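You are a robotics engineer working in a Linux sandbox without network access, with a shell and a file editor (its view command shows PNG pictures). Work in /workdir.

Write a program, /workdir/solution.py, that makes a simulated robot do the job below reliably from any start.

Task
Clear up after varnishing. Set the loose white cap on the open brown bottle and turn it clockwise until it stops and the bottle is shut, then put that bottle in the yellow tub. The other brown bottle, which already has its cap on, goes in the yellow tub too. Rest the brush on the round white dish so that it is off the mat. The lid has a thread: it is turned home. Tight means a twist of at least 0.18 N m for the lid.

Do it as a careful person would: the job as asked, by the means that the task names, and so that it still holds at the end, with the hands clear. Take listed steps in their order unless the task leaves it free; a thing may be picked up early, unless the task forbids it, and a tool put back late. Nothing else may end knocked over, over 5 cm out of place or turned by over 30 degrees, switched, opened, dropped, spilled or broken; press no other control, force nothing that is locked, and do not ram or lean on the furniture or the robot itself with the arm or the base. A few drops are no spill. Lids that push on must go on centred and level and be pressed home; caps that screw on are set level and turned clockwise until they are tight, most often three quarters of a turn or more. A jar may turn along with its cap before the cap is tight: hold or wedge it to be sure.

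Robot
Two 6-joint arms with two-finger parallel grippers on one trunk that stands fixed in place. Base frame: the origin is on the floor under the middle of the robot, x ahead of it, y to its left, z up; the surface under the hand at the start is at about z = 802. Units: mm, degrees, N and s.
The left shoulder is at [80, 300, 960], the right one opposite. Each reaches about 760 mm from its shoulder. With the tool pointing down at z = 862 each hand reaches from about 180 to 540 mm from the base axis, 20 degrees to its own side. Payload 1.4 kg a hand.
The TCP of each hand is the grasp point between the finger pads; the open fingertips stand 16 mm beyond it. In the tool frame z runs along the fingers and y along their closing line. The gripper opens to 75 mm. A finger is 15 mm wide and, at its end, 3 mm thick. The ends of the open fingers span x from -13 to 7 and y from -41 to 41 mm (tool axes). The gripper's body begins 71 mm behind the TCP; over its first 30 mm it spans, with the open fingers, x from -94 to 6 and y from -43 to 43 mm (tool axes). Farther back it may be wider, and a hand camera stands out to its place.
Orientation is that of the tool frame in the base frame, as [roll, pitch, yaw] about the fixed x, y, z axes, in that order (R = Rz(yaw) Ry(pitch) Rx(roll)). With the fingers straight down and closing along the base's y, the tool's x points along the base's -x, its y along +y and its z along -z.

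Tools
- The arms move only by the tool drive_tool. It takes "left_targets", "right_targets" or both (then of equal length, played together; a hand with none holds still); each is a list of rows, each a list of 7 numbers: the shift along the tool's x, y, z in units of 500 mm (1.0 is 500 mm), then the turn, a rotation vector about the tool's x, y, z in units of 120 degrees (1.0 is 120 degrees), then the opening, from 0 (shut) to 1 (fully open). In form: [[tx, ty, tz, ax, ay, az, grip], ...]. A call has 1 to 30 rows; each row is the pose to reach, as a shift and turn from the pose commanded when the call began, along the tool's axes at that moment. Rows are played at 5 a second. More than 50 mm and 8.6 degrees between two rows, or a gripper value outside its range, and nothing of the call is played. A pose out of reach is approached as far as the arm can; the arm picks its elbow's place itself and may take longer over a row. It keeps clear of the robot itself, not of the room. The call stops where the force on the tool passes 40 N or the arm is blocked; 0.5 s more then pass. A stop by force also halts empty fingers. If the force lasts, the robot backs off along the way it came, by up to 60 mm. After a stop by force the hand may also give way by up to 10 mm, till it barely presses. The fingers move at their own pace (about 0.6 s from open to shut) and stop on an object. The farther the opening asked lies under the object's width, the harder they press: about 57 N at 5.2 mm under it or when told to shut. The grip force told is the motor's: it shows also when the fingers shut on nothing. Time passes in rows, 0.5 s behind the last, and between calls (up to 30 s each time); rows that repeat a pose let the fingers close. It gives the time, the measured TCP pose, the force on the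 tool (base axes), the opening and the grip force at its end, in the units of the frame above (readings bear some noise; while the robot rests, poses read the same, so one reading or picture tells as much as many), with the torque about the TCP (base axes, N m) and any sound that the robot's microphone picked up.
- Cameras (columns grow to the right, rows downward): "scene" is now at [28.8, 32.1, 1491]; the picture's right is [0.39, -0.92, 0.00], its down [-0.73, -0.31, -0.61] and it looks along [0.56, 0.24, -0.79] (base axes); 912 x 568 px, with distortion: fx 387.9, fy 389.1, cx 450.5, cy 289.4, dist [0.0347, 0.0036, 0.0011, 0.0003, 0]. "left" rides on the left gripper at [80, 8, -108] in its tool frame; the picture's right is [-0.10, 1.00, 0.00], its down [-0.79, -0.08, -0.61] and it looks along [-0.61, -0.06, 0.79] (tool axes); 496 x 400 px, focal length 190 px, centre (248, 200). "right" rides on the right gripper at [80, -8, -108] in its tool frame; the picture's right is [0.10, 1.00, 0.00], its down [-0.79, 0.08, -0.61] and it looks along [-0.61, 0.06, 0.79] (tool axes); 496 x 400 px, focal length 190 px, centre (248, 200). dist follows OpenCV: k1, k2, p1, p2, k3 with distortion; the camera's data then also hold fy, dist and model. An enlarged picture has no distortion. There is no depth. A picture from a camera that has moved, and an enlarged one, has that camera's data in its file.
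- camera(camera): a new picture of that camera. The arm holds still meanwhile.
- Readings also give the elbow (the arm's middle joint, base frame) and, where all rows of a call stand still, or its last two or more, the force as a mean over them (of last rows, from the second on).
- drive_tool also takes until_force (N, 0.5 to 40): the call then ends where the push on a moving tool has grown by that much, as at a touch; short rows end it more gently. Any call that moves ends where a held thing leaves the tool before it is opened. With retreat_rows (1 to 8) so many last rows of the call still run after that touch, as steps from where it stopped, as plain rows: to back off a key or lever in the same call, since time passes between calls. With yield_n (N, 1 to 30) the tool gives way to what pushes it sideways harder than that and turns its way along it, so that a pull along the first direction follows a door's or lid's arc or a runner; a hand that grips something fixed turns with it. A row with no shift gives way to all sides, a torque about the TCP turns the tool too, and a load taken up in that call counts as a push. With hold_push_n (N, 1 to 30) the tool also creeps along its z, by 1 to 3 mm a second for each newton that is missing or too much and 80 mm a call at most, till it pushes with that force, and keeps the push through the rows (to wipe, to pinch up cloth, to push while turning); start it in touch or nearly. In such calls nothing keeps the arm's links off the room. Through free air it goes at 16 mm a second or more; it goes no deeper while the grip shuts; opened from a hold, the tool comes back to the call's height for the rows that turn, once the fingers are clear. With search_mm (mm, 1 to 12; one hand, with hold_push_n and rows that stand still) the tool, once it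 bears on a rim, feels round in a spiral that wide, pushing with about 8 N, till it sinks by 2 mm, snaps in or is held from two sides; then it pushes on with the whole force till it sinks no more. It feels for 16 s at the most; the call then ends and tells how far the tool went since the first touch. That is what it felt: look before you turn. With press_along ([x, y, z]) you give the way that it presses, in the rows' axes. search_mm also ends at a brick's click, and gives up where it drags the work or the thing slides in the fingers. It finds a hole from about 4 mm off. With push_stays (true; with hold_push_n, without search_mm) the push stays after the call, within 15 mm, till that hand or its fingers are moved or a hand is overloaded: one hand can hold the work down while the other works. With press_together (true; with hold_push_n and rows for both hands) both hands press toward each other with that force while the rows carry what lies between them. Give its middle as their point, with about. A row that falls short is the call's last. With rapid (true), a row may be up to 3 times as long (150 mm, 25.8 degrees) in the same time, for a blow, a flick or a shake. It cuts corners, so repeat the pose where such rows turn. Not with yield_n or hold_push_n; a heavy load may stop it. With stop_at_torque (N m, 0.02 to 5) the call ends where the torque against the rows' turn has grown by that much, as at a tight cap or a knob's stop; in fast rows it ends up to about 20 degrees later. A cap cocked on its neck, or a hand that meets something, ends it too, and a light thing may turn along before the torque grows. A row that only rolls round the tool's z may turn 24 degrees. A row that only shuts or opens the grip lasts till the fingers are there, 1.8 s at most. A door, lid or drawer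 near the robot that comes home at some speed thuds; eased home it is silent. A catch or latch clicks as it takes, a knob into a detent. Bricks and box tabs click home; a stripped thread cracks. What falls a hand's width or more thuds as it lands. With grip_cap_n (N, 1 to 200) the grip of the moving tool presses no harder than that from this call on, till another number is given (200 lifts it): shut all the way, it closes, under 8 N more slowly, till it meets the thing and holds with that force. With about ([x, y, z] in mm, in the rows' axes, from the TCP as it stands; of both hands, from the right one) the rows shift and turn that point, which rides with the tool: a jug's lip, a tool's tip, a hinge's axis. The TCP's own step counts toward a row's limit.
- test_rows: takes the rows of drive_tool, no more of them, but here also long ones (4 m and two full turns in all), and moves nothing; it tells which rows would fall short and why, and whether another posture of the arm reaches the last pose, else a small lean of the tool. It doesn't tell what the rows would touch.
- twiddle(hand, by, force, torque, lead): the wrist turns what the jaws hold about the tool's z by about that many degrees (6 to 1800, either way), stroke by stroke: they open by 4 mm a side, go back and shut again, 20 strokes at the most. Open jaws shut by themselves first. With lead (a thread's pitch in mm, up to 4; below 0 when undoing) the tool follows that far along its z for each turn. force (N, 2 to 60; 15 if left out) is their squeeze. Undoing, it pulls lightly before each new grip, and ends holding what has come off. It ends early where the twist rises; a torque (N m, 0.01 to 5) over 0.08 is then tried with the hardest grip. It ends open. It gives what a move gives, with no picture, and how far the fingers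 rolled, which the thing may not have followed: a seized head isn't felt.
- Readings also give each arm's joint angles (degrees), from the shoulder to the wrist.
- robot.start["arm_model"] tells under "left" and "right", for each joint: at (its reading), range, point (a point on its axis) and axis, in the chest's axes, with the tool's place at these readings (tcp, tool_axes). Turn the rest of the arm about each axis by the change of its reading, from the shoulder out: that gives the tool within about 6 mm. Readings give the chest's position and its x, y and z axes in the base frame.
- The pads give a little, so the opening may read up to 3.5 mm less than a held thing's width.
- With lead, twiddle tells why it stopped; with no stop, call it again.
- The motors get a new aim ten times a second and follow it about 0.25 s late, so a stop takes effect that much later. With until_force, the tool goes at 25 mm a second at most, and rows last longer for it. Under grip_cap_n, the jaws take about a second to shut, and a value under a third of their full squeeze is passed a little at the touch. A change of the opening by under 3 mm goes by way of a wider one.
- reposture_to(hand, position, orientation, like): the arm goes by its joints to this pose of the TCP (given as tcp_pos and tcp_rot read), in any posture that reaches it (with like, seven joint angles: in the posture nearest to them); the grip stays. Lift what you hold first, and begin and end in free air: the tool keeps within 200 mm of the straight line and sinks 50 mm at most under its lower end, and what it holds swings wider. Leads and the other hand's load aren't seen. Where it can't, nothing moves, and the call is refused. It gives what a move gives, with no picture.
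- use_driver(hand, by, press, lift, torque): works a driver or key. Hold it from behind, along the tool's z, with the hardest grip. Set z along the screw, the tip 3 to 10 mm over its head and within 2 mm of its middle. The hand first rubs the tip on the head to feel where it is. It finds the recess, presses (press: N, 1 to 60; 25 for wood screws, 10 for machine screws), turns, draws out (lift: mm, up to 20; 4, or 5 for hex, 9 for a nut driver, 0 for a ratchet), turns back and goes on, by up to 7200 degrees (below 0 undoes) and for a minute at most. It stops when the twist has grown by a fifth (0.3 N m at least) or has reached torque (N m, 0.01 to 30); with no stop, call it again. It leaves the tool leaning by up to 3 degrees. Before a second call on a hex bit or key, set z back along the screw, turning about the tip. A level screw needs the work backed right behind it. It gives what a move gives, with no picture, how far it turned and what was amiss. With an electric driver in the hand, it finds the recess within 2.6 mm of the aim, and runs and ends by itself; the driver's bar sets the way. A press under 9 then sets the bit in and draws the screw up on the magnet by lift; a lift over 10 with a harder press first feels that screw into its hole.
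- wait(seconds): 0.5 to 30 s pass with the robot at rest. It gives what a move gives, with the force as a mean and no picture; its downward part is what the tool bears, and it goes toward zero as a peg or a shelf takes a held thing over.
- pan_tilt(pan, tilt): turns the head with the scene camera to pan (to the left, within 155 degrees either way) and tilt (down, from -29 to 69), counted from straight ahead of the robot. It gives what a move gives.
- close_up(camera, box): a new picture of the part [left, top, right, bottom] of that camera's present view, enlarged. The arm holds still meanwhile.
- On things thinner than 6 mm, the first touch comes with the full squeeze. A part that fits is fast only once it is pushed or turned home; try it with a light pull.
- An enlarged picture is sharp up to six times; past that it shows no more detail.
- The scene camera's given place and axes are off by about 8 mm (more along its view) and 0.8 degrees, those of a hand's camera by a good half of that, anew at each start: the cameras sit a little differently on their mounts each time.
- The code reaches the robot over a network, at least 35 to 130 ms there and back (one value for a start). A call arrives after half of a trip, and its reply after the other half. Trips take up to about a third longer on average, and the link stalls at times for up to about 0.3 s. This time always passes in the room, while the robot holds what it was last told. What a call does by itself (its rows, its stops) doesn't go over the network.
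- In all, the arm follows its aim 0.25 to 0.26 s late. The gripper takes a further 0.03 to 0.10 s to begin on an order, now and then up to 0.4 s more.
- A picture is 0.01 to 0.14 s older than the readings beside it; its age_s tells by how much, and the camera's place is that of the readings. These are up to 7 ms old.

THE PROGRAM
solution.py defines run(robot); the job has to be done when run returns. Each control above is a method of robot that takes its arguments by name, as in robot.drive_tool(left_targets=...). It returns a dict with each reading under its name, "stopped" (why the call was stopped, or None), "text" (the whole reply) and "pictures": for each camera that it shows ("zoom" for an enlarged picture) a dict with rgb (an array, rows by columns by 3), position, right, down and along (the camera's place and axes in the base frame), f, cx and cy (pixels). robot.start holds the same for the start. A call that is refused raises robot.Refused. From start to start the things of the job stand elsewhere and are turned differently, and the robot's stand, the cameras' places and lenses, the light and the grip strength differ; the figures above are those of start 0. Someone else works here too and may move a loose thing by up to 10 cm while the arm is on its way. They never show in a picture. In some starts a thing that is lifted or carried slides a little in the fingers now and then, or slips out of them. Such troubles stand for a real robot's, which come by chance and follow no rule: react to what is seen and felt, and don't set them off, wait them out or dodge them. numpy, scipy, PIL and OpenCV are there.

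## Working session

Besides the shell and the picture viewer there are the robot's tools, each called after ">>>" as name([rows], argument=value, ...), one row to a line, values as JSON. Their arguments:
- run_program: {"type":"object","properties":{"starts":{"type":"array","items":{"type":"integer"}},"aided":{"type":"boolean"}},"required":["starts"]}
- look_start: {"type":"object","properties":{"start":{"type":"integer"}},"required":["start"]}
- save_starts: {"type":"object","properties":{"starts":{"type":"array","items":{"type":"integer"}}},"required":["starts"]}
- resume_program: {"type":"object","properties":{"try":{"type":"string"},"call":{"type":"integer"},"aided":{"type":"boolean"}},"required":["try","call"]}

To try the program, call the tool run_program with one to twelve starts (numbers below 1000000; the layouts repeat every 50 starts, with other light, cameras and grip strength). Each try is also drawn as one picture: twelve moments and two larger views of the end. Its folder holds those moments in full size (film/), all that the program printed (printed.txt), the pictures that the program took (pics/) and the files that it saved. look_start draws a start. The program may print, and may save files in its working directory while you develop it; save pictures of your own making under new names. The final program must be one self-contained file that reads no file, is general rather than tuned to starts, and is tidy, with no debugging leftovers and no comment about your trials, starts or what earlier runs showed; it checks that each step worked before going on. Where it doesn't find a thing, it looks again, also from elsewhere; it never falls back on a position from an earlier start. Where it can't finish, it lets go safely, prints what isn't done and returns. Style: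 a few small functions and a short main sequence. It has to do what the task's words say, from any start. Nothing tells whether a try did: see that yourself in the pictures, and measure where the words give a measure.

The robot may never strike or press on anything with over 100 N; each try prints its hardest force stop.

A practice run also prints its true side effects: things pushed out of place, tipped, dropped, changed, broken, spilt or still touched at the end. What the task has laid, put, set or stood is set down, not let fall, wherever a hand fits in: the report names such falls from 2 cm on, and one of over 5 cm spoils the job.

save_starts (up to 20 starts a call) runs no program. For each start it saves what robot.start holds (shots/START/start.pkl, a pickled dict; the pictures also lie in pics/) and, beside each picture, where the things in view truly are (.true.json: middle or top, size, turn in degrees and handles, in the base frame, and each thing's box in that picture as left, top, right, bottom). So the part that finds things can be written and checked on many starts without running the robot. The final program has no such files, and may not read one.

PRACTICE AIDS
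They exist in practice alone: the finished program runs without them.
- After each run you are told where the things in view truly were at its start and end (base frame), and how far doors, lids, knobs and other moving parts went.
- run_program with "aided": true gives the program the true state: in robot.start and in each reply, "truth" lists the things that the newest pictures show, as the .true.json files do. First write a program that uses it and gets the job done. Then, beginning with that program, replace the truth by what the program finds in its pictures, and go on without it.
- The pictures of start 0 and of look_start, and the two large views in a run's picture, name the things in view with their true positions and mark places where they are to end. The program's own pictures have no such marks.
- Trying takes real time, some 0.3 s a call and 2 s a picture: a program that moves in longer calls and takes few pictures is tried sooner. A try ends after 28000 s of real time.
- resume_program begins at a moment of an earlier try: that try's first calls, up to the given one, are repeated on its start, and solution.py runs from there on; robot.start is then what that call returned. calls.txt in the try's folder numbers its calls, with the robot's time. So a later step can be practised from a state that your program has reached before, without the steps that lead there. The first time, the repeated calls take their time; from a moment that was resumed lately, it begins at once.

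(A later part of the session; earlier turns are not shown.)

```bash
cd /workdir && cat src/f_skills.py
```

```text
# ---------------------------------------------------------------- carrying things

CRUISE, TUB_REACH = TABLE + 98, 728


def up(pose, height):
    return pose + np.array([0, 0, height, 0, 0])


def aloft(arm, pose):
    """The pose, at the height where the hand and its load pass over everything on the mat."""
    points = hand_points(0) if arm.load is None else np.vstack([hand_points(0), skin(*arm.load)])
    return up(pose, CRUISE - apply(tool_frame(pose), points)[:, 2].min())


def rise(arm):
    pose = arm.pose()
    if pose[2] < aloft(arm, pose)[2] - 8:
        arm.go(aloft(arm, pose), step=25)


def travel(arm, pose):
    rise(arm)
    arm.go(aloft(arm, pose))


def sight(cell, name, arm):
    """Find the thing anew, with the hand's camera or else the head's; return how far it has moved."""
    found = find(cell, arm.look(), name) or find(cell, cell.head.look(), name)
    if not found:
        pose = arm.pose()
        park(arm)
        found = find(cell, cell.head.look(), name)
        if not found:
            raise Trouble(f'the {name} is not to be seen')
        travel(arm, pose)
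    print(f'   {found[1].eye.name} sees {name} at', found[2][:3, 3], 'was', cell.things[name][:3, 3])  # DEV
    return note(cell, name, found[2])


def placed_as(frame, start):
    """The start frame, brought to where the round thing's frame is."""
    return shift(*(frame - start)[:3, 3]) @ start


def approach(cell, arm, name, frame, held, hover):
    """Come down to hover mm over the frame, which goes with the thing; return it anew, or None if that was moved."""
    before = cell.things[name]
    travel(arm, holding(frame, held))
    for low in (False, True):
        if low:
            arm.go(up(holding(frame, held), hover), step=25)
        if sight(cell, name, arm) > 12:
            return None
        now = cell.things[name]
        frame, before = (now if name in HEADINGS else placed_as(now, before)) @ inv(before) @ frame, now
    return frame


def close_on(cell, arm, name, frame, width):
    """Shut the fingers on the thing, which has that frame, and note how it sits in the hand."""
    held = inv(arm.frame()) @ frame
    gap = arm.grip(0)
    if not width - 6 < gap < width + 3:
        raise Trouble(f'the fingers missed the {name}')
    held[1, 3] = 0
    arm.load = name, held
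    cell.things.pop(name, None)


def pick(cell, name):
    for needed in (name, HOMES[name]):
        if needed not in cell.things:
            raise Trouble(f'the {needed} is not to be found')
    for _ in range(4):
        starts = [(0, cell.things[name])]
        arm, held, width, start = plan_grip(cell, name, cell.arms, starts if name in HEADINGS else turned(starts))
        clear_way(cell, arm)
        arm.grip(width + 24)
        start = approach(cell, arm, name, start, held, 22)
        if start is not None:
            arm.settle(holding(start, held))
            show(arm, 'at ' + name)  # DEV
            close_on(cell, arm, name, start, width)
            rise(arm)
            show(arm, 'lifted')  # DEV
            return arm
    raise Trouble(f'the {name} does not stay put')


def bring(cell, arm):
    """Carry the load over its home; return the frame to give it there, or None if that is out of reach."""
    name, held = arm.load
    for _ in range(4):
        cost, goal = best_goal(cell, arm, name, held, arm.read('finger_gap'), True)
        if cost > 15:
            return None
        goal = approach(cell, arm, HOMES[name], goal, held, 62 if HOMES[name] == 'tub' else 16)
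        if goal is not None:
            return goal
    raise Trouble(f'the {HOMES[name]} does not stay put')


def set_down(cell, arm, goal):
    name, held = arm.load
    arm.go(up(holding(goal, held), 14), step=20)
    arm.settle(up(holding(goal, held), 3))
    arm.dip(4, 1)
    show(arm, 'set')  # DEV
    cell.things[name] = shift(0, 0, (goal - arm.frame() @ held)[2, 3]) @ arm.frame() @ held
    arm.load = None
    arm.grip(arm.read('finger_gap') + 15)
    rise(arm)


def set_aside(cell, arm):
    name, held = arm.load
    _, goal = best_goal(cell, arm, name, held, arm.read('finger_gap'), False)
    if goal is None:
        raise Trouble(f'there is no free place for the {name}')
    travel(arm, holding(goal, held))
    set_down(cell, arm, goal)


def fetch(cell, name):
    """Get the thing into a hand over its home, by way of the mat if need be; return the arm and the goal."""
    for _ in range(3):
        arm = next((arm for arm in cell.arms if arm.load), None) or pick(cell, name)
        goal = bring(cell, arm)
        if goal is not None:
            return arm, goal
        set_aside(cell, arm)
    raise Trouble(f'the {name} cannot be brought to the {HOMES[name]}')


def draw_tub_in(cell, arm, goal):
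    """Where the tub stands too far off for a second bottle, draw it in a little with the first; return the new goal."""
    away = (cell.things['tub'] - arm.base)[:2, 3]
    pull = min(norm(away) - TUB_REACH, 35)
    if pull < 5 or any(at_home(cell, name) for name in BOTTLES):
        return goal
    back = -away / norm(away)
    arm.go(up(holding(goal, arm.load[1]), 14), step=20)
    goal = shift(*back * (pull + 10)) @ goal
    arm.go(up(holding(goal, arm.load[1]), 14), step=8)
    cell.things['tub'] = shift(*back * pull) @ cell.things['tub']
    return goal


def put_away(cell, name):
    arm, goal = fetch(cell, name)
    set_down(cell, arm, draw_tub_in(cell, arm, goal) if name in BOTTLES else goal)


# ---------------------------------------------------------------- shutting the bottle

CAP_FOOT = 69
FIRM, TIGHT, STROKE = 0.3, 0.55, 110
BODY_HOLD, TURNING_HOLD, BACK = hold(17, 85), hold(CAP_FOOT + 1.5, 0), shift(-55)
BESIDE = ((0, 0), (0, 0), (2.5, 0), (-2.5, 0), (0, 1.5), (0, -1.5))


def close_look(arm, *things):
    return arm.zoom(arm.look(), np.vstack([skin(name, frame) for name, frame in things]), 1.3)


def check_load(arm, close):
    """Measure how the load now sits in the fingers, since it may have slid."""
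    name, held = arm.load
    seen = spot(close, name, arm.frame() @ held, 8, 3, lean=4, least=0.3)
    print('   load', name, None if seen is None else (as_change(inv(arm.frame() @ held) @ seen), quality(close, name, seen)))  # DEV
    if seen is not None:
        arm.load = name, inv(arm.frame()) @ seen


def aim_cap(cell, arm):
    """Measure, in one enlarged picture, how the cap sits in the fingers and where the bottle stands."""
    bottle = cell.things['open bottle']
    close = close_look(arm, ('open bottle', bottle), ('cap', arm.frame() @ arm.load[1]))
    check_load(arm, close)
    bottle = spot(close, 'open bottle', bottle, 6, 3)
    if bottle is None:
        raise Trouble('the open bottle is not under the cap')
    print('   aim: bottle', (bottle - cell.things['open bottle'])[:3, 3])  # DEV
    cell.things['open bottle'] = bottle


def hook_cap(arm, rim):
    """Dip the cap's near edge beside the neck, slide it up to the neck, and tip the cap level over it."""
    def pose(lean, along, depth):
        return holding(rim @ shift(along - 11, 0, -depth) @ turn('y', -lean) @ shift(11), arm.load[1])

    arm.go(pose(LEAN, -5, -8), step=20)
    arm.settle(pose(LEAN, -5, 2.5), 1.2)
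    arm.go(pose(LEAN, 3.5, 2.5), step=4)
    arm.go(pose(LEAN / 2, 3.5, 3.5), pose(0, 3, 4.5), step=10)
    arm.go(pose(0, 0.5, 7), step=4, push=1)


def seat_cap(cell, arm, goal):
    """Set the cap on the neck till it has sunk level over it; return the cap's frame."""
    for offset in BESIDE:
        arm.go(up(holding(goal, arm.load[1]), 12), step=15)
        aim_cap(cell, arm)
        goal = placed_as(cell.things['open bottle'] @ shift(0, 0, NECK), goal)
        hook_cap(arm, goal @ shift(*offset))
        cap = arm.frame() @ arm.load[1]
        print('   hook', offset, (inv(goal) @ cap)[:3, 3])  # DEV
        if cap[2, 3] < goal[2, 3] - 3:
            return placed_as(cap, goal)
    raise Trouble('the cap does not go over the neck')


def start_thread(cell, arm, cap):
    """Give the seated cap its first turn, and see that the bottle then comes up with it."""
    held, bottle = arm.load[1], cell.things.pop('open bottle')
    arm.load = 'capped bottle', held @ shift(0, 0, -CAP_FOOT - 1)
    arm.go(holding(cap, held), step=10, push=6)
    show(arm, 'pressed')  # DEV
    arm.go(*[holding(cap @ move, held) for move in FIRST_TURN], step=25, push=6)
    show(arm, 'turned')  # DEV
    arm.go(arm.pose(), step=10)
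    bottle[:2, 3] = (arm.frame() @ held)[:2, 3]
    arm.go(up(arm.pose(), 35), step=15)
    if spot(close_look(arm, ('open bottle', bottle)), 'open bottle', bottle, 6, 3, least=0.65) is not None:
        cell.things['open bottle'], arm.load = bottle, ('cap', held)
        raise Trouble('the cap has not caught the thread')
    show(arm, 'hanging')  # DEV


def meeting_place(cell, arm, helper):
    """The bottle's frames, as each of the two hands faces it, where they can both hold it in the air."""
    options = []
    for radius, swing in itertools.product((300, 330), (15, 20, 25, 30)):
        pose = inward(arm, (radius, swing, TABLE + 88, 0, 0))
        frame = shift(*pose[:3]) @ turn('z', pose[3])
        cost, side = best_place(cell, helper, BODY_HOLD, turned([(0, frame)]), 75, [], [BACK])
        options.append((cost + strain(arm, frame @ inv(TURNING_HOLD)) + max(400 - pose[0], 0) / 100, frame, side))
    cost, frame, side = min(options, key=lambda option: option[0])
    if cost == np.inf:
        raise Trouble('there is no room for both hands')
    return frame, side


def hold_body(cell, arm, helper, frame, side):
    """Bring the hanging bottle to that frame, and grip its body with the helper."""
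    travel(arm, holding(frame, arm.load[1]))
    helper.grip(75)
    travel(helper, holding(side @ BACK, BODY_HOLD))
    helper.go(holding(side @ BACK, BODY_HOLD), step=25)
    check_load(arm, close_look(arm, ('capped bottle', arm.frame() @ arm.load[1])))
    arm.settle(holding(frame, arm.load[1]))
    side = placed_as(arm.frame() @ arm.load[1], side)
    helper.go(holding(side @ shift(-12), BODY_HOLD), step=20)
    helper.settle(holding(side, BODY_HOLD))
    show(helper, 'helper')  # DEV
    close_on(cell, helper, 'capped bottle', side, 40)


def take_cap(cell, arm, helper, heading, held):
    """Let go of the cap and grip it anew, while the helper holds the bottle."""
    arm.load = None
    arm.grip(44)
    arm.go(up(arm.pose(), 18), step=20)
    bottle = placed_as(helper.frame() @ helper.load[1], turn('z', heading))
    arm.go(up(holding(bottle, held), 18), step=40)
    seen = spot(close_look(arm, ('capped bottle', bottle)), 'capped bottle', bottle, 10, 4, lean=2, least=0.3)
    print('   take', None if seen is None else as_change(inv(bottle) @ seen))  # DEV
    if seen is not None:
        bottle = placed_as(seen @ shift(0, 0, CAP_FOOT), bottle) @ shift(0, 0, -CAP_FOOT)
    arm.settle(holding(bottle, held), 1.0)
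    close_on(cell, arm, 'capped bottle', bottle, 26)


def twist(arm):
    """Turn the cap clockwise through one stroke, in smaller steps as it resists; return whether it got tight."""
    held = arm.load[1]
    bottle, angle, torques, tight = arm.frame() @ held, 0, [0.0] * 4, False
    while not tight and angle < STROKE + 12 * (torques[-1] > FIRM):
        angle += np.clip((FIRM + 0.08 - torques[-1]) * 60, 4, 16)
        arm.go(holding(shift(0, 0, -angle / 120) @ bottle @ turn('z', -angle), held), step=60)
        torques.append(abs(arm.read('wrist_torque')[2]))
        print(f'{angle:.0f}:{torques[-1]:.2f}', end=' ')  # DEV
        tight = min(torques[-4:]) > FIRM or (torques[-1] > TIGHT and torques[-2] > FIRM)
    arm.go(arm.pose())
    return tight


def hand_back(cell, arm, helper, frame):
    """Give the bottle to the hand that is to carry it on, and draw the helper away."""
    if arm.load is None or arm.pose()[4] < 5:
        take_cap(cell, arm, helper, bearing(frame[:, 0]), plan_grip(cell, 'capped bottle', [arm], [(0, frame)])[1])
    helper.load = None
    helper.grip(75)
    helper.go(tool_pose(helper.frame() @ shift(0, 0, -55)), step=25)
    park(helper)


def tighten(cell, arm):
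    """Hold the bottle with the other hand and turn the cap till it is tight."""
    helper = cell.arms[1 - cell.arms.index(arm)]
    frame, side = meeting_place(cell, arm, helper)
    hold_body(cell, arm, helper, frame, side)
    save_state(cell, 'both')  # DEV
    for _ in range(8):
        try:
            if not cell.tight:
                take_cap(cell, arm, helper, bearing(frame[:, 0]) + 40 * arm.sign + STROKE / 2, TURNING_HOLD)
                cell.tight = twist(arm)
            if cell.tight:
                return hand_back(cell, arm, helper, frame)
        except Trouble as trouble:
            print('Trouble:', trouble)
            print('   at call', cell.robot.n, cell.now['text'])  # DEV
            if helper.read('finger_gap') < 30:
                raise
    hand_back(cell, arm, helper, frame)
    raise Trouble('the cap does not get tight')


def shut_bottle(cell):
    if 'capped bottle' in cell.things:
        arm = pick(cell, 'capped bottle')
    else:
        arm, goal = fetch(cell, 'cap')
        save_state(cell, 'over')  # DEV
        start_thread(cell, arm, seat_cap(cell, arm, goal))
    save_state(cell, 'hanging')  # DEV
    tighten(cell, arm)
```

```bash
cd /workdir && cat off.py dev.py an.py t35.py
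```

```text
import glob
for f in sorted(glob.glob('/workdir/src/*.py')): exec(open(f).read())
import dev,time,pickle,sys
np.set_printoptions(precision=2,suppress=True,linewidth=220)
NM={'tub':'tub','open':'open bottle','shut':'other bottle','dish':'dish','brush':'brush','cap':'cap'}
class Fake:
    def __init__(s,start): s.start=start
def draw(view,items,scale=1):
    im=np.clip(view.image[...,::-1]*60,0,255).astype(np.uint8).copy()
    if scale!=1: im=cv2.resize(im,None,fx=scale,fy=scale)
    S=lambda p:np.round(((p+.5)*scale-.5)*16).astype(np.int32)
    for name,frame in items:
        for _,_,px in outlines(view,name,frame): cv2.polylines(im,[S(px)],True,(0,255,0),1,cv2.LINE_AA,4)
        for e in find_edges(view,name,frame,1.5)[0]: cv2.circle(im,tuple(S(e[5:])),24,(0,0,255),-1,cv2.LINE_AA,4)
    return im
def masks(view):
    return (np.dstack([view.masks['white'],view.masks['white']*.8+view.masks['yellow'],view.masks['brown']+view.masks['yellow']]).clip(0,1)*255).astype(np.uint8)
class Plain:
    def true_frame(s,g): return g
class Replay:
    """Gives a run's logged replies in order."""
    class Refused(Exception): pass
    def __init__(s,d,n=0):
        s.L=dev.readlog(d); s.pm=dev.picmap(d); s.start=s.L[n][3]; s.n=n; s.tag=None
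    def __getattr__(s,name):
        def f(**kw):
            s.n+=1; n,nm,k,r,tag=s.L[s.n]
            if nm!=name: raise SystemExit(f'replay left at call {n}: {name} instead of {nm}')
            r=dict(r)
            if r['pictures']: r['pictures']={c:dev.loadpic(s.pm[n]) for c in r['pictures']}
            return r
        return f
def at_call(d,L,pm,n):
    """cell as it was at call n (with that call's reply) and the call's picture as a View"""
    _,name,kw,r,tag=L[n]
    now=next(L[k][3] for k in range(n,-1,-1) if 'head pan, tilt' in L[k][3])
    cell=Cell(Fake(now)); cell.belief.mean=tag['mean']; cell.belief.slots=tag['slots']; cell.things=dict(tag['things'])
    for a in cell.arms: a.load=tag['arms'][a.name][1]
    view=None
    if r['pictures']:
        eye={'scene':cell.head,'right':cell.arms[0],'left':cell.arms[1]}[kw['camera']]
        view=View(dev.loadpic(pm[n]),eye)
    return cell,view
def truth_of(r):
    cur={}
    T=[t for t in r.get('truth',[]) if 'size' in t]
    for t in T:
        k={'varnish bottle':'open' if t['size'][2]>70 else 'shut','yellow parts tub':'tub','glue brush':'brush','glue dish':'dish'}.get(t['name'])
        if k: cur[k]=t
    lids=[t for t in T if t['name']=='lid']
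    if 'shut' in cur: lids=[t for t in lids if not 28<norm(np.array(t['centre'])-cur['shut']['centre'])<35]
    else: lids=[t for t in lids if abs(t['centre'][2]-867)>.5]
    if len(lids)==1: cur['cap']=lids[0]
    return cur
import numpy as np, cv2, pickle, json, time
from scipy.spatial.transform import Rotation as Rot
def Rx(a): return Rot.from_euler('x',a,degrees=True).as_matrix()
def Ry(a): return Rot.from_euler('y',a,degrees=True).as_matrix()
def Rz(a): return Rot.from_euler('z',a,degrees=True).as_matrix()
DOWN=np.diag([-1.,1,-1])
SG={'left':-1,'right':1}
UP,FORE,BEND,WR=264.0,252.2,13.75,73.9
OFF=np.array([44.,0,166.4])
def fk(side,q):
    s=SG[side]; q1,q2,q4,q5,q6,q7=q
    A=Rz(s*q1); z=np.array([0,0,1.])
    W=np.array([60,-300*s,960.])+A@(np.array([20,0,0])+UP*Ry(q2)@z+FORE*Ry(q2+q4-BEND)@z+WR*Ry(q2+q4+q5)@z)
    R=A@Ry(q2+q4+q5-180)@Rx(-s*(q6-90))@Rz(-s*q7)@DOWN
    return W+R@OFF,R
def ik(side,p,R):
    s=SG[side]; W=p-R@OFF-[60,-300*s,960.]
    a=np.degrees(np.arctan2(W[1],W[0]))
    b,c,d=Rot.from_matrix(Rz(-a)@R@DOWN).as_euler('YXZ',degrees=True)
    r=np.hypot(W[0],W[1])-20+WR*np.sin(np.radians(b)); h=W[2]+WR*np.cos(np.radians(b))
    D=np.hypot(r,h)
    e=np.arccos(np.clip((D*D-UP**2-FORE**2)/(2*UP*FORE),-1,1))
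    q2=np.degrees(np.arctan2(r,h)-np.arctan2(FORE*np.sin(e),UP+FORE*np.cos(e)))
    q4=np.degrees(e)+BEND
    return np.array([s*a,q2,q4,b+180-q2-q4,90-s*c,-s*d]),D
def tool(az,tilt=0): return Rz(az)@Ry(-tilt)@DOWN
def Q(r,side): return np.delete(np.array(r[side+'_joint angles']),2)
def pose(r,side): return np.array(r[side+'_tcp_pos']),Rot.from_euler('xyz',r[side+'_tcp_rot'],degrees=True).as_matrix()
def names(tr):
    T={}
    for th in tr:
        n=th['name']
        if n=='varnish bottle': n='open' if th['size'][2]>70 else 'shut'
        if n=='lid': n='cap' if 'cap' not in T and th['centre'][2]<830 else 'lid2'
        T[{'yellow parts tub':'tub','glue brush':'brush','glue dish':'dish'}.get(n,n)]=th
    return T
def proj(p,X):
    X=np.atleast_2d(X)-p['position']
    x=X@p['right']/(X@p['along']); y=X@p['down']/(X@p['along'])
    if 'dist' in p:
        k1,k2,p1,p2,k3=p['dist']; r2=x*x+y*y; g=1+k1*r2+k2*r2**2+k3*r2**3
        x,y=x*g+2*p1*x*y+p2*(r2+2*x*x), y*g+p1*(r2+2*y*y)+2*p2*x*y
    return np.c_[p['cx']+p['f']*x,p['cy']+p.get('fy',p['f'])*y]
def loadpic(path):
    p=json.load(open(path+'.json'))
    for k in ('position','right','down','along'): p[k]=np.array(p[k])
    p['rgb']=cv2.cvtColor(cv2.imread(path+'.png'),cv2.COLOR_BGR2RGB)
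    return p
class Log:
    def __init__(s,robot):
        s.r=robot; s.start=robot.start; s.Refused=robot.Refused; s.n=0; s.f=open('log.pkl','wb'); s.last=robot.start; s.tag=None; s.cell=None
        s.put('start',{},robot.start)
    def put(s,name,kw,r):
        r=dict(r); r['pictures']={k:{a:b for a,b in v.items() if a!='rgb'} for k,v in r.get('pictures',{}).items()}
        pickle.dump((s.n,name,kw,r,s.tag),s.f); s.f.flush()
    def __getattr__(s,name):
        def f(**kw):
            if s.cell: c=s.cell; s.tag=dict(things=dict(c.things),arms={a.name:(a.frame(),a.load) for a in c.arms},mean=c.belief.mean.copy(),slots=dict(c.belief.slots),cpu=time.process_time())
            s.n+=1; r=getattr(s.r,name)(**kw); s.put(name,kw,r)
            if 'left_tcp_pos' in r: s.last=r
            return r
        return f
def readlog(d):
    out=[]; f=open(d+'/log.pkl','rb')
    while True:
        try: out.append(pickle.load(f))
        except EOFError: return out
class Arm:
    def __init__(s,robot,side):
        s.robot,s.side=robot,side; s.cmd=pose(robot.start,side); s.grip=1.0
    def read(s): return pose(s.robot.last,s.side)
    def to(s,p,R=None,grip=None,step=40,hold=0,**kw):
        p0,R0=s.cmd; R=R0 if R is None else R; p=np.array(p,float)
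        if grip is not None: s.grip=grip
        w=Rot.from_matrix(R0.T@R).as_rotvec(degrees=True); d=R0.T@(p-p0)
        n=int(max(1,np.ceil(np.linalg.norm(d)/step),np.ceil(np.linalg.norm(w)/8)))
        rows=[[*(d*k/n/500),*(w*k/n/120),s.grip] for k in range(1,n+1)]
        rows=[[float(x) for x in r] for r in rows+[rows[-1]]*hold]
        r=s.robot.drive_tool(**{s.side+'_targets':rows},**kw)
        s.cmd=(p,R); return r
LIM=np.array([[-148,173],[-88,118],[2,175],[-88,88],[2,178],[-118,118]])
def okq(side,p,R,m=4,Dmax=505):
    q,D=ik(side,np.array(p,float),R)
    return D<Dmax and np.all(q>LIM[:,0]+m) and np.all(q<LIM[:,1]-m)
def nomcam(side,p,R):
    s=-SG[side]
    al=np.array([-0.61,-0.06*s,0.79]); ri=np.array([-0.10*s,1,0]); al/=np.linalg.norm(al); ri-=al*(al@ri); ri/=np.linalg.norm(ri)
    return dict(position=p+R@[80,8*s,-108],right=R@ri,down=R@np.cross(al,ri),along=R@al,f=189.6,cx=248,cy=200)
def jto(a,q1,grip=None,**kw):
    p0,R0=a.cmd; q0,_=ik(a.side,p0,R0)
    if grip is not None: a.grip=grip
    n=1
    while True:
        P=[fk(a.side,q0+(q1-q0)*k/n) for k in range(n+1)]
        if all(np.linalg.norm(A[0]-B[0])<42 and Rot.from_matrix(A[1].T@B[1]).magnitude()<np.radians(8) for A,B in zip(P,P[1:])): break
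        n+=1
    P=P[1:]
    while P:
        p0,R0=a.cmd
        rows=[[*map(float,R0.T@(p-p0)/500),*map(float,Rot.from_matrix(R0.T@R).as_rotvec(degrees=True)/120),a.grip] for p,R in P[:20]]
        r=a.robot.drive_tool(**{a.side+'_targets':rows},**kw); a.cmd=P[:20][-1]; P=P[20:]
    return r
def picmap(d):
    import glob
    fs=[f[:-4] for f in sorted(glob.glob(d+'/pics/*.png'),key=lambda f:int(f.split('/')[-1].split('_')[0])) if not f.split('/')[-1].startswith('000_')]
    ns=[n for n,name,kw,r,tag in readlog(d) if r['pictures'] and n>0]
    return dict(zip(ns,fs))
exec(open('off.py').read())
def series(d,a,b):
    L=dev.readlog(d)
    for i in range(a,min(b,len(L)-1)):
        n,name,kw,r,_=L[i]; tag=L[i+1][4]
        if name!='drive_tool' and name!='camera': continue
        T=r.get('truth',[])
        out=f"{n:3d} {name[:3]}{'R' if 'right_targets' in kw else 'L' if 'left_targets' in kw else ' '}"
        for side,(fr,load) in tag['arms'].items():
            p=tool_pose(fr)
            if p[0]<250: continue
            out+=f" | {side[0]} {p.round(1)} g{r.get(side+'_finger_gap',0):.0f}"
            if load: out+=f" {load[0][:6]}@{apply(fr@load[1],[0,0,{'cap':5.5,'capped bottle':74.5,'other bottle':66,'brush':7}[load[0]]]).round(1)}"
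        for t in T:
            if t['name']=='lid' and abs(t['centre'][2]-867)>0.5 or t['name']=='varnish bottle' and t['size'][2]>70: out+=f" || {t['name'][:3]} {np.array(t['centre']).astype(int).tolist()} y{t['yaw']:.0f} t{t['tilt']}"
        print(out.replace('  ',' ').replace('  ',' '), r.get('stopped') or '')
if __name__=='__main__': series('runs/'+sys.argv[1],int(sys.argv[2]),int(sys.argv[3]))
exec(open('t19.py').read().split('def plan')[0])
def go(cell,name,arms=None,starts=None):
    out=''
    for k in range(3):
        f=cell.things.get(name)
        st=starts or ([(0,f)] if name in HEADINGS else turned([(0,f)]))
        arm,held,w,start=plan_grip(cell,name,arms or cell.arms,st)
        c0=best_place(cell,arm,held,[(0,start)],w+24,[name])[0]
        cell.things.pop(name,None); starts=arms=None
        c,goal=best_goal(cell,arm,name,held,w,True)
        a=arm.polar(holding(start,held))
        if c<=15:
            b=arm.polar(holding(goal,held)); cell.things[name]=goal
            return out+f"{arm.name[0]} t{a[4]:.0f} c{c0:.1f}+{c:.1f} r{a[0]:.0f}/{b[0]:.0f} e{arm.joints_for(goal@inv(held))[2]:.0f}",arm
        c,goal=best_goal(cell,arm,name,held,w,False); cell.things[name]=goal
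        out+=f"{arm.name[0]}>({goal[0,3]:.0f},{goal[1,3]:.0f}) "
    return out+'FAIL',arm
for n in map(int,sys.argv[1:]) if len(sys.argv)>1 else range(40):
    cell=mkcell(n); T=cell.things
    if len(T)<6: print(n,'missing',set(NM.values())-set(T)); continue
    cell.ground=[f[:2,3] for f in T.values()]; t=time.time(); out=[]
    try:
        s,arm=go(cell,'cap'); out.append(s); del T['cap'],T['open bottle']
        frame,side=meeting_place(cell,arm,cell.arms[1-cell.arms.index(arm)]); out.append(f"meet {frame[0,3]:.0f},{frame[1,3]:.0f} h{bearing(side[:,0]):.0f}")
        out.append(go(cell,'capped bottle',[arm],[(0,frame)])[0]); out.append(go(cell,'other bottle')[0]); out.append(go(cell,'brush')[0])
    except Trouble as e: out.append('TROUBLE '+str(e))
    print(n,' | '.join(out),f'{time.time()-t:.0f}s',flush=True)
```

```bash
cd /workdir && cat t22.py t19.py t36.py scan.py && python3 t22.py 2>&1 | head -50; ls runs | tail -15; ls runs/020_start14 runs/020_start14/film
```

```text
exec(open('t19.py').read().split("def plan(")[0])
for n in range(40):
    cell=mkcell(n); T=cell.things; tr=cell.tr
    sp=[v for k,v in tr.items() if 'spacer' in k]
    ri=[v for k,v in tr.items() if 'riser' in k]
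    xy=np.array([f[:2,3] for f in T.values()])
    out=f'{n:2d} things x {xy[:,0].min():.0f}..{xy[:,0].max():.0f} y {xy[:,1].min():.0f}..{xy[:,1].max():.0f} mean {xy.mean(0).round()} open {T["open bottle"][:2,3].round()} cap {T["cap"][:2,3].round() if "cap" in T else None}'
    if sp: c=sp[0]['centre']; out+=f' | edge {c[0]-310:.0f} post front {c[0]-235:.0f} inner {c[1]-14:.0f} yaw {sp[0]["yaw"]}'
    if ri: out+=f' | riser {ri[0]["centre"]} {ri[0]["size"]}'
    print(out)
print(list(tr))
exec(open('off.py').read())
import json
def mkcell(n):
    st=pickle.load(open(f'shots/{n}/start.pkl','rb')); cell=Cell(Fake(st))
    tr={}
    for c in ('scene','left','right'):
        try: tr.update(dev.names(json.load(open(f'shots/{n}/pics/000_{c}.true.json'))['things']))
        except FileNotFoundError: pass
    for k,v in NM.items():
        if k in tr: cell.things[v]=standing(*tr[k]['centre'][:2],tr[k]['yaw'] if v in HEADINGS else 0)
    cell.tr=tr
    return cell
def plan(cell,name,places,but,moves=(RISE,)):
    out=[]
    f=cell.things[name]
    starts=[(0,g) for g in ([f] if name in HEADINGS else turned([f]))]
    for arm in cell.arms:
        for held,w in holds(name):
            c1,a=best_place(cell,arm,held,starts,w+22,[name])
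            if c1==np.inf: continue
            c2,b=best_place(cell,arm,held,places,w+14,[name]+but,moves)
            if c2<np.inf: out.append((c1+c2,c1,c2,arm,w,arm.polar(tool_pose(a@inv(held))),arm.polar(tool_pose(b@inv(held))),arm.joints_for(b@inv(held))[2]))
    if not out: return 'NONE'
    c,c1,c2,arm,w,a,b,e=min(out,key=lambda o:o[0])
    return f'{arm.name[0]} w{w} t{a[4]:.0f} c{c1:.1f}+{c2:.1f} r{a[0]:.0f}/{b[0]:.0f} h{a[3]:.0f}/{b[3]:.0f} e{e:.0f}'
if __name__=='__main__':
  for n in range(40):
    cell=mkcell(n); T=cell.things
    if len(T)<6: print(n,'missing',set(NM.values())-set(T)); continue
    t=time.time()
    a=plan(cell,'cap',[(0,g) for g in turned([T['open bottle']@shift(0,0,72)])],['open bottle'],(RISE,turn('z',-45),turn('z',-90)))
    del T['cap'],T['open bottle']
    spots=[T['tub']@shift(x,y,5) for x in (-32,32) for y in (-17,0,17)]
    b=plan(cell,'other bottle',[(0,g) for g in turned(spots)],['tub'])
    del T['other bottle']
    c=plan(cell,'brush',[(0,g@shift(-15)) for g in turned([T['dish']@shift(0,0,29)])],['dish'])
    print(n,'|',a,'|',b,'|',c,f'{time.time()-t:.1f}s')
exec(open('t35.py').read().split('for n in map')[0])
cell=mkcell(39); T=cell.things; cell.ground=[f[:2,3] for f in T.values()]
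s,arm=go(cell,'cap'); del T['cap'],T['open bottle']
frame,side=meeting_place(cell,arm,cell.arms[1]); print(go(cell,'capped bottle',[arm],[(0,frame)])[0], apply(inv(T['tub']),T['capped bottle'][:3,3]))
T.pop('other bottle')
for c,f in tub_places(cell,'other bottle'):
    out=f"{apply(inv(T['tub']),f[:3,3])} c{c:.1f} r{norm(f[:2,3]-arm.base[:2,3]):.0f}"
    for tilt in (65,72,78):
        held=hold(59,tilt)
        best=min((max(strain(arm,g@m@inv(held)) for m in (np.eye(4),RISE)),max(crowding(cell,g@m@inv(held),40,['tub']) for m in (np.eye(4),RISE))) for _,g in turned([(0,f)]))
        out+=f" | t{tilt} {best[0]:.1f} {best[1]:.1f}"
    print(out)
for tilt in (65,72,78):
    held=hold(59,tilt); P=apply(standing(0,0)@inv(held),hand_points(40)); print(tilt,P[-24:,2].min()-TABLE, P[:,2].min()-TABLE)
exec(open('off.py').read())
def scan(d):
    L=dev.readlog(d); last={}
    for i in range(len(L)-1):
        n,name,kw,r,_=L[i]; tag=L[i+1][4]
        T=[t for t in r.get('truth',[]) if 'size' in t]
        if not T or not tag: continue
        cur={}
        for t in T:
            k={'varnish bottle':'open' if t['size'][2]>70 else 'shut','yellow parts tub':'tub','glue brush':'brush','glue dish':'dish'}.get(t['name'])
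            if k: cur[k]=t
        lids=[t for t in T if t['name']=='lid']
        if 'shut' in cur or 'shut' in last:
            sh=np.array((cur.get('shut') or last['shut'][0])['centre'])
            lids=[t for t in lids if not 28<norm(np.array(t['centre'])-sh)<35]
        if len(lids)==1: cur['cap']=lids[0]
        for k,t in cur.items():
            c=np.array(t['centre'])
            hands={s:(fr,r.get(s+'_finger_gap')) for s,(fr,ld) in tag['arms'].items()}
            s=min(hands,key=lambda s:norm(hands[s][0][:3,3]-c)); loc=apply(inv(hands[s][0]),c)
            ld=tag['arms'][s][1]
            if k in last:
                t0,loc0,s0,n0=last[k]; mv=norm(c-t0['centre'])
                if mv>4 and norm(loc-loc0)>5 and (ld is None or norm(loc)>70):
                    print(f"  {n0}->{n} t{r.get('clock')} {name} {k} moved {mv:.0f} {t0['centre']}->{t['centre']} yaw {t0['yaw']}->{t['yaw']} tilt {t['tilt']}; {s0} hand was {norm(loc0):.0f} off, now {s} {norm(loc):.0f} off at {hands[s][0][:3,3].round()} {r.get('stopped') or ''}")
                elif ld is not None and norm(loc)<70 and s==s0 and mv>3 and norm(loc-loc0)>2.8:
                    print(f"  {n0}->{n} t{r.get('clock')} {k} SLID in {s} {loc0.round(1)} -> {loc.round(1)} tilt {t0['tilt']}->{t['tilt']} moved {mv:.0f} {r.get('stopped') or ''}")
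            last[k]=(t,loc,s,n)
if __name__=='__main__':
    for d in sys.argv[1:]:
        print(d); scan(d)
 0 things x 384..634 y 4..465 mean [490. 236.] open [390. 131.] cap [530.   4.] | riser [602.0, 662.0, 881.0] [200.0, 185.0, 160.0]
 1 things x 476..789 y -210..307 mean [616.  71.] open [527. -55.] cap [ 670. -210.] | edge 310 post front 385 inner -500 yaw -90.0 | riser [652.0, 612.0, 881.0] [200.0, 185.0, 160.0]
 2 things x 437..728 y -154..237 mean [548.  54.] open [ 457. -110.] cap [ 580. -154.] | edge 310 post front 385 inner -500 yaw -90.0 | riser [652.0, 612.0, 881.0] [200.0, 185.0, 160.0]
 3 things x 485..714 y -260..217 mean [584.  -8.] open [ 485. -122.] cap [ 611. -260.] | riser [752.0, 562.0, 881.0] [200.0, 185.0, 160.0]
 4 things x 342..660 y -124..297 mean [497. 104.] open [450.  44.] cap [ 530. -124.] | edge 260 post front 335 inner -500 yaw -90.0 | riser [602.0, 612.0, 881.0] [200.0, 185.0, 160.0]
 5 things x 326..576 y -210..272 mean [438.  43.] open [ 326. -129.] cap [ 472. -210.] | edge 260 post front 335 inner -500 yaw -90.0 | riser [602.0, 612.0, 881.0] [200.0, 185.0, 160.0]
 6 things x 460..649 y -289..232 mean [559. -30.] open [ 537. -171.] cap [ 580. -289.] | edge 310 post front 385 inner -500 yaw -90.0 | riser [652.0, 612.0, 881.0] [200.0, 185.0, 160.0]
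 7 things x 355..697 y -210..232 mean [529.  46.] open [448. -33.] cap [ 569. -210.] | edge 260 post front 335 inner -500 yaw -90.0 | riser [602.0, 612.0, 881.0] [200.0, 185.0, 160.0]
 8 things x 400..649 y -126..366 mean [514. 112.] open [457. -69.] cap [ 530. -126.] | edge 260 post front 335 inner -550 yaw -90.0 | riser [602.0, 562.0, 881.0] [200.0, 185.0, 160.0]
 9 things x 419..673 y -260..250 mean [539. -12.] open [ 445. -148.] cap [ 599. -260.] | edge 260 post front 335 inner -550 yaw -90.0 | riser [602.0, 562.0, 881.0] [200.0, 185.0, 160.0]
10 things x 384..638 y -215..201 mean [501.   9.] open [ 442. -196.] cap [ 530. -215.] | edge 260 post front 335 inner -550 yaw -90.0 | riser [602.0, 562.0, 881.0] [200.0, 185.0, 160.0]
11 things x 449..714 y -218..292 mean [566.  16.] open [ 449. -213.] cap [ 630. -218.] | edge 360 post front 435 inner -400 yaw -90.0
12 things x 382..654 y -243..214 mean [538.  -2.] open [ 520. -136.] cap [ 580. -243.] | edge 310 post front 385 inner -500 yaw -90.0 | riser [652.0, 612.0, 881.0] [200.0, 185.0, 160.0]
13 things x 419..703 y -160..441 mean [557. 105.] open [445. -68.] cap [ 635. -160.] | riser [602.0, 662.0, 881.0] [200.0, 185.0, 160.0]
14 things x 389..725 y -240..347 mean [533.   6.] open [ 471. -218.] cap [ 580. -240.] | edge 310 post front 385 inner -350 yaw -90.0
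15 things x 448..754 y -210..262 mean [570.  27.] open [ 452. -131.] cap [ 637. -210.] | edge 210 post front 285 inner -500 yaw -90.0 | riser [552.0, 612.0, 881.0] [200.0, 185.0, 160.0]
16 things x 410..588 y -27..466 mean [488. 186.] open [426.  -7.] cap [530. -27.] | edge 260 post front 335 inner -500 yaw -90.0 | riser [602.0, 612.0, 881.0] [200.0, 185.0, 160.0]
17 things x 418..707 y -245..214 mean [536.  -4.] open [ 418. -245.] cap [ 558. -210.] | edge 360 post front 435 inner -500 yaw -90.0 | riser [702.0, 612.0, 881.0] [200.0, 185.0, 160.0]
18 things x 401..613 y -94..349 mean [480. 124.] open [411.  24.] cap [530. -94.] | edge 260 post front 335 inner -500 yaw -90.0 | riser [602.0, 612.0, 881.0] [200.0, 185.0, 160.0]
19 things x 410..730 y -160..275 mean [555.  60.] open [457. -78.] cap [ 587. -160.] | edge 210 post front 285 inner -450 yaw -90.0 | riser [552.0, 662.0, 881.0] [200.0, 185.0, 160.0]
20 things x 446..698 y -404..209 mean [ 537. -136.] open [ 476. -404.] cap [ 580. -367.] | edge 310 post front 385 inner -550 yaw -90.0 | riser [652.0, 562.0, 881.0] [200.0, 185.0, 160.0]
21 things x 372..608 y -252..291 mean [474.  11.] open [ 415. -252.] cap [ 492. -210.] | riser [652.0, 612.0, 881.0] [200.0, 185.0, 160.0]
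22 things x 374..673 y -251..227 mean [493.  -5.] open [405. -76.] cap [ 530. -251.] | edge 260 post front 335 inner -500 yaw -90.0 | riser [602.0, 612.0, 881.0] [200.0, 185.0, 160.0]
23 things x 347..644 y -260..231 mean [486. -27.] open [ 347. -121.] cap [ 537. -260.] | edge 310 post front 385 inner -550 yaw -90.0 | riser [652.0, 562.0, 881.0] [200.0, 185.0, 160.0]
24 things x 349..637 y -290..90 mean [463. -94.] open [ 397. -290.] cap None | edge 260 post front 335 inner -500 yaw -90.0 | riser [602.0, 612.0, 881.0] [200.0, 185.0, 160.0]
25 things x 427..736 y -260..302 mean [541. -11.] open [ 427. -125.] cap [ 588. -260.] | edge 210 post front 285 inner -550 yaw -90.0 | riser [552.0, 562.0, 881.0] [200.0, 185.0, 160.0]
26 things x 460..683 y -398..72 mean [ 551. -169.] open [ 519. -297.] cap [ 580. -398.] | edge 310 post front 385 inner -500 yaw -90.0 | riser [652.0, 612.0, 881.0] [200.0, 185.0, 160.0]
27 things x 337..597 y -166..285 mean [467.  55.] open [337. -92.] cap [ 530. -166.] | edge 260 post front 335 inner -500 yaw -90.0 | riser [602.0, 612.0, 881.0] [200.0, 185.0, 160.0]
28 things x 410..650 y -298..123 mean [519. -72.] open [ 421. -222.] cap [ 530. -298.] | edge 260 post front 335 inner -550 yaw -90.0 | riser [602.0, 562.0, 881.0] [200.0, 185.0, 160.0]
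29 things x 453..662 y -58..365 mean [547. 158.] open [453.   2.] cap [580. -58.] | edge 310 post front 385 inner -500 yaw -90.0 | riser [652.0, 612.0, 881.0] [200.0, 185.0, 160.0]
30 things x 408..610 y -317..224 mean [493. -53.] open [ 408. -218.] cap [ 530. -317.] | edge 260 post front 335 inner -500 yaw -90.0 | riser [602.0, 612.0, 881.0] [200.0, 185.0, 160.0]
31 things x 458..683 y -200..247 mean [581.  33.] open [ 507. -200.] cap [ 652. -160.] | edge 260 post front 335 inner -450 yaw -90.0 | riser [602.0, 662.0, 881.0] [200.0, 185.0, 160.0]
32 things x 410..619 y -88..394 mean [519. 165.] open [495. 120.] cap [530. -88.] | edge 260 post front 335 inner -450 yaw -90.0 | riser [602.0, 662.0, 881.0] [200.0, 185.0, 160.0]
33 things x 326..660 y -210..321 mean [459.  64.] open [326. -81.] cap [ 527. -210.] | edge 210 post front 285 inner -500 yaw -90.0 | riser [552.0, 612.0, 881.0] [200.0, 185.0, 160.0]
34 things x 279..610 y -238..241 mean [462.  -1.] open [ 279. -135.] cap [ 480. -238.] | edge 210 post front 285 inner -650 yaw -90.0 | riser [552.0, 462.0, 881.0] [200.0, 185.0, 160.0]
35 things x 278..553 y -210..255 mean [410.  15.] open [ 420. -146.] cap [ 403. -210.] | edge 210 post front 285 inner -500 yaw -90.0 | riser [552.0, 612.0, 881.0] [200.0, 185.0, 160.0]
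36 things x 368..629 y -351..119 mean [ 511. -128.] open [ 457. -222.] cap [ 580. -351.] | edge 310 post front 385 inner -450 yaw -90.0 | riser [652.0, 662.0, 881.0] [200.0, 185.0, 160.0]
37 things x 278..564 y -198..258 mean [415.  43.] open [ 346. -198.] cap [ 449. -160.] | edge 260 post front 335 inner -450 yaw -90.0 | riser [602.0, 662.0, 881.0] [200.0, 185.0, 160.0]
38 things x 278..490 y -257..249 mean [418. -35.] open [ 428. -234.] cap [ 480. -257.] | edge 210 post front 285 inner -450 yaw -90.0 | riser [552.0, 662.0, 881.0] [200.0, 185.0, 160.0]
39 things x 434..799 y -360..236 mean [ 602. -102.] open [ 587. -280.] cap [ 647. -360.] | edge 210 post front 285 inner -650 yaw -90.0 | riser [552.0, 462.0, 881.0] [200.0, 185.0, 160.0]
['open', 'tub', 'shut', 'brush', 'dish', 'lid2', 'cap', 'taped riser block', 'short stop block', 'long spacer block']
017_start5
018_start0
019_start0
020_start1
020_start14
020_start2
020_start24
020_start32
020_start39
020_start4
020_start5
020_start6
020_start7
020_start8
020_start9
runs/020_start14:
calls.txt
dbg.txt
film
film.png
log.pkl
pics
printed.txt
solution.py
stock0.pkl
stock1.pkl
stock2.pkl
stock3.pkl
stock4.pkl
stock5.pkl
stock6.pkl
stock7.pkl

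runs/020_start14/film:
00_0s.png
01_16s.png
02_31s.png
03_57s.png
04_85s.png
05_90s.png
06_94s.png
07_108s.png
08_121s.png
09_135s.png
10_147s.png
11_164s.png
```

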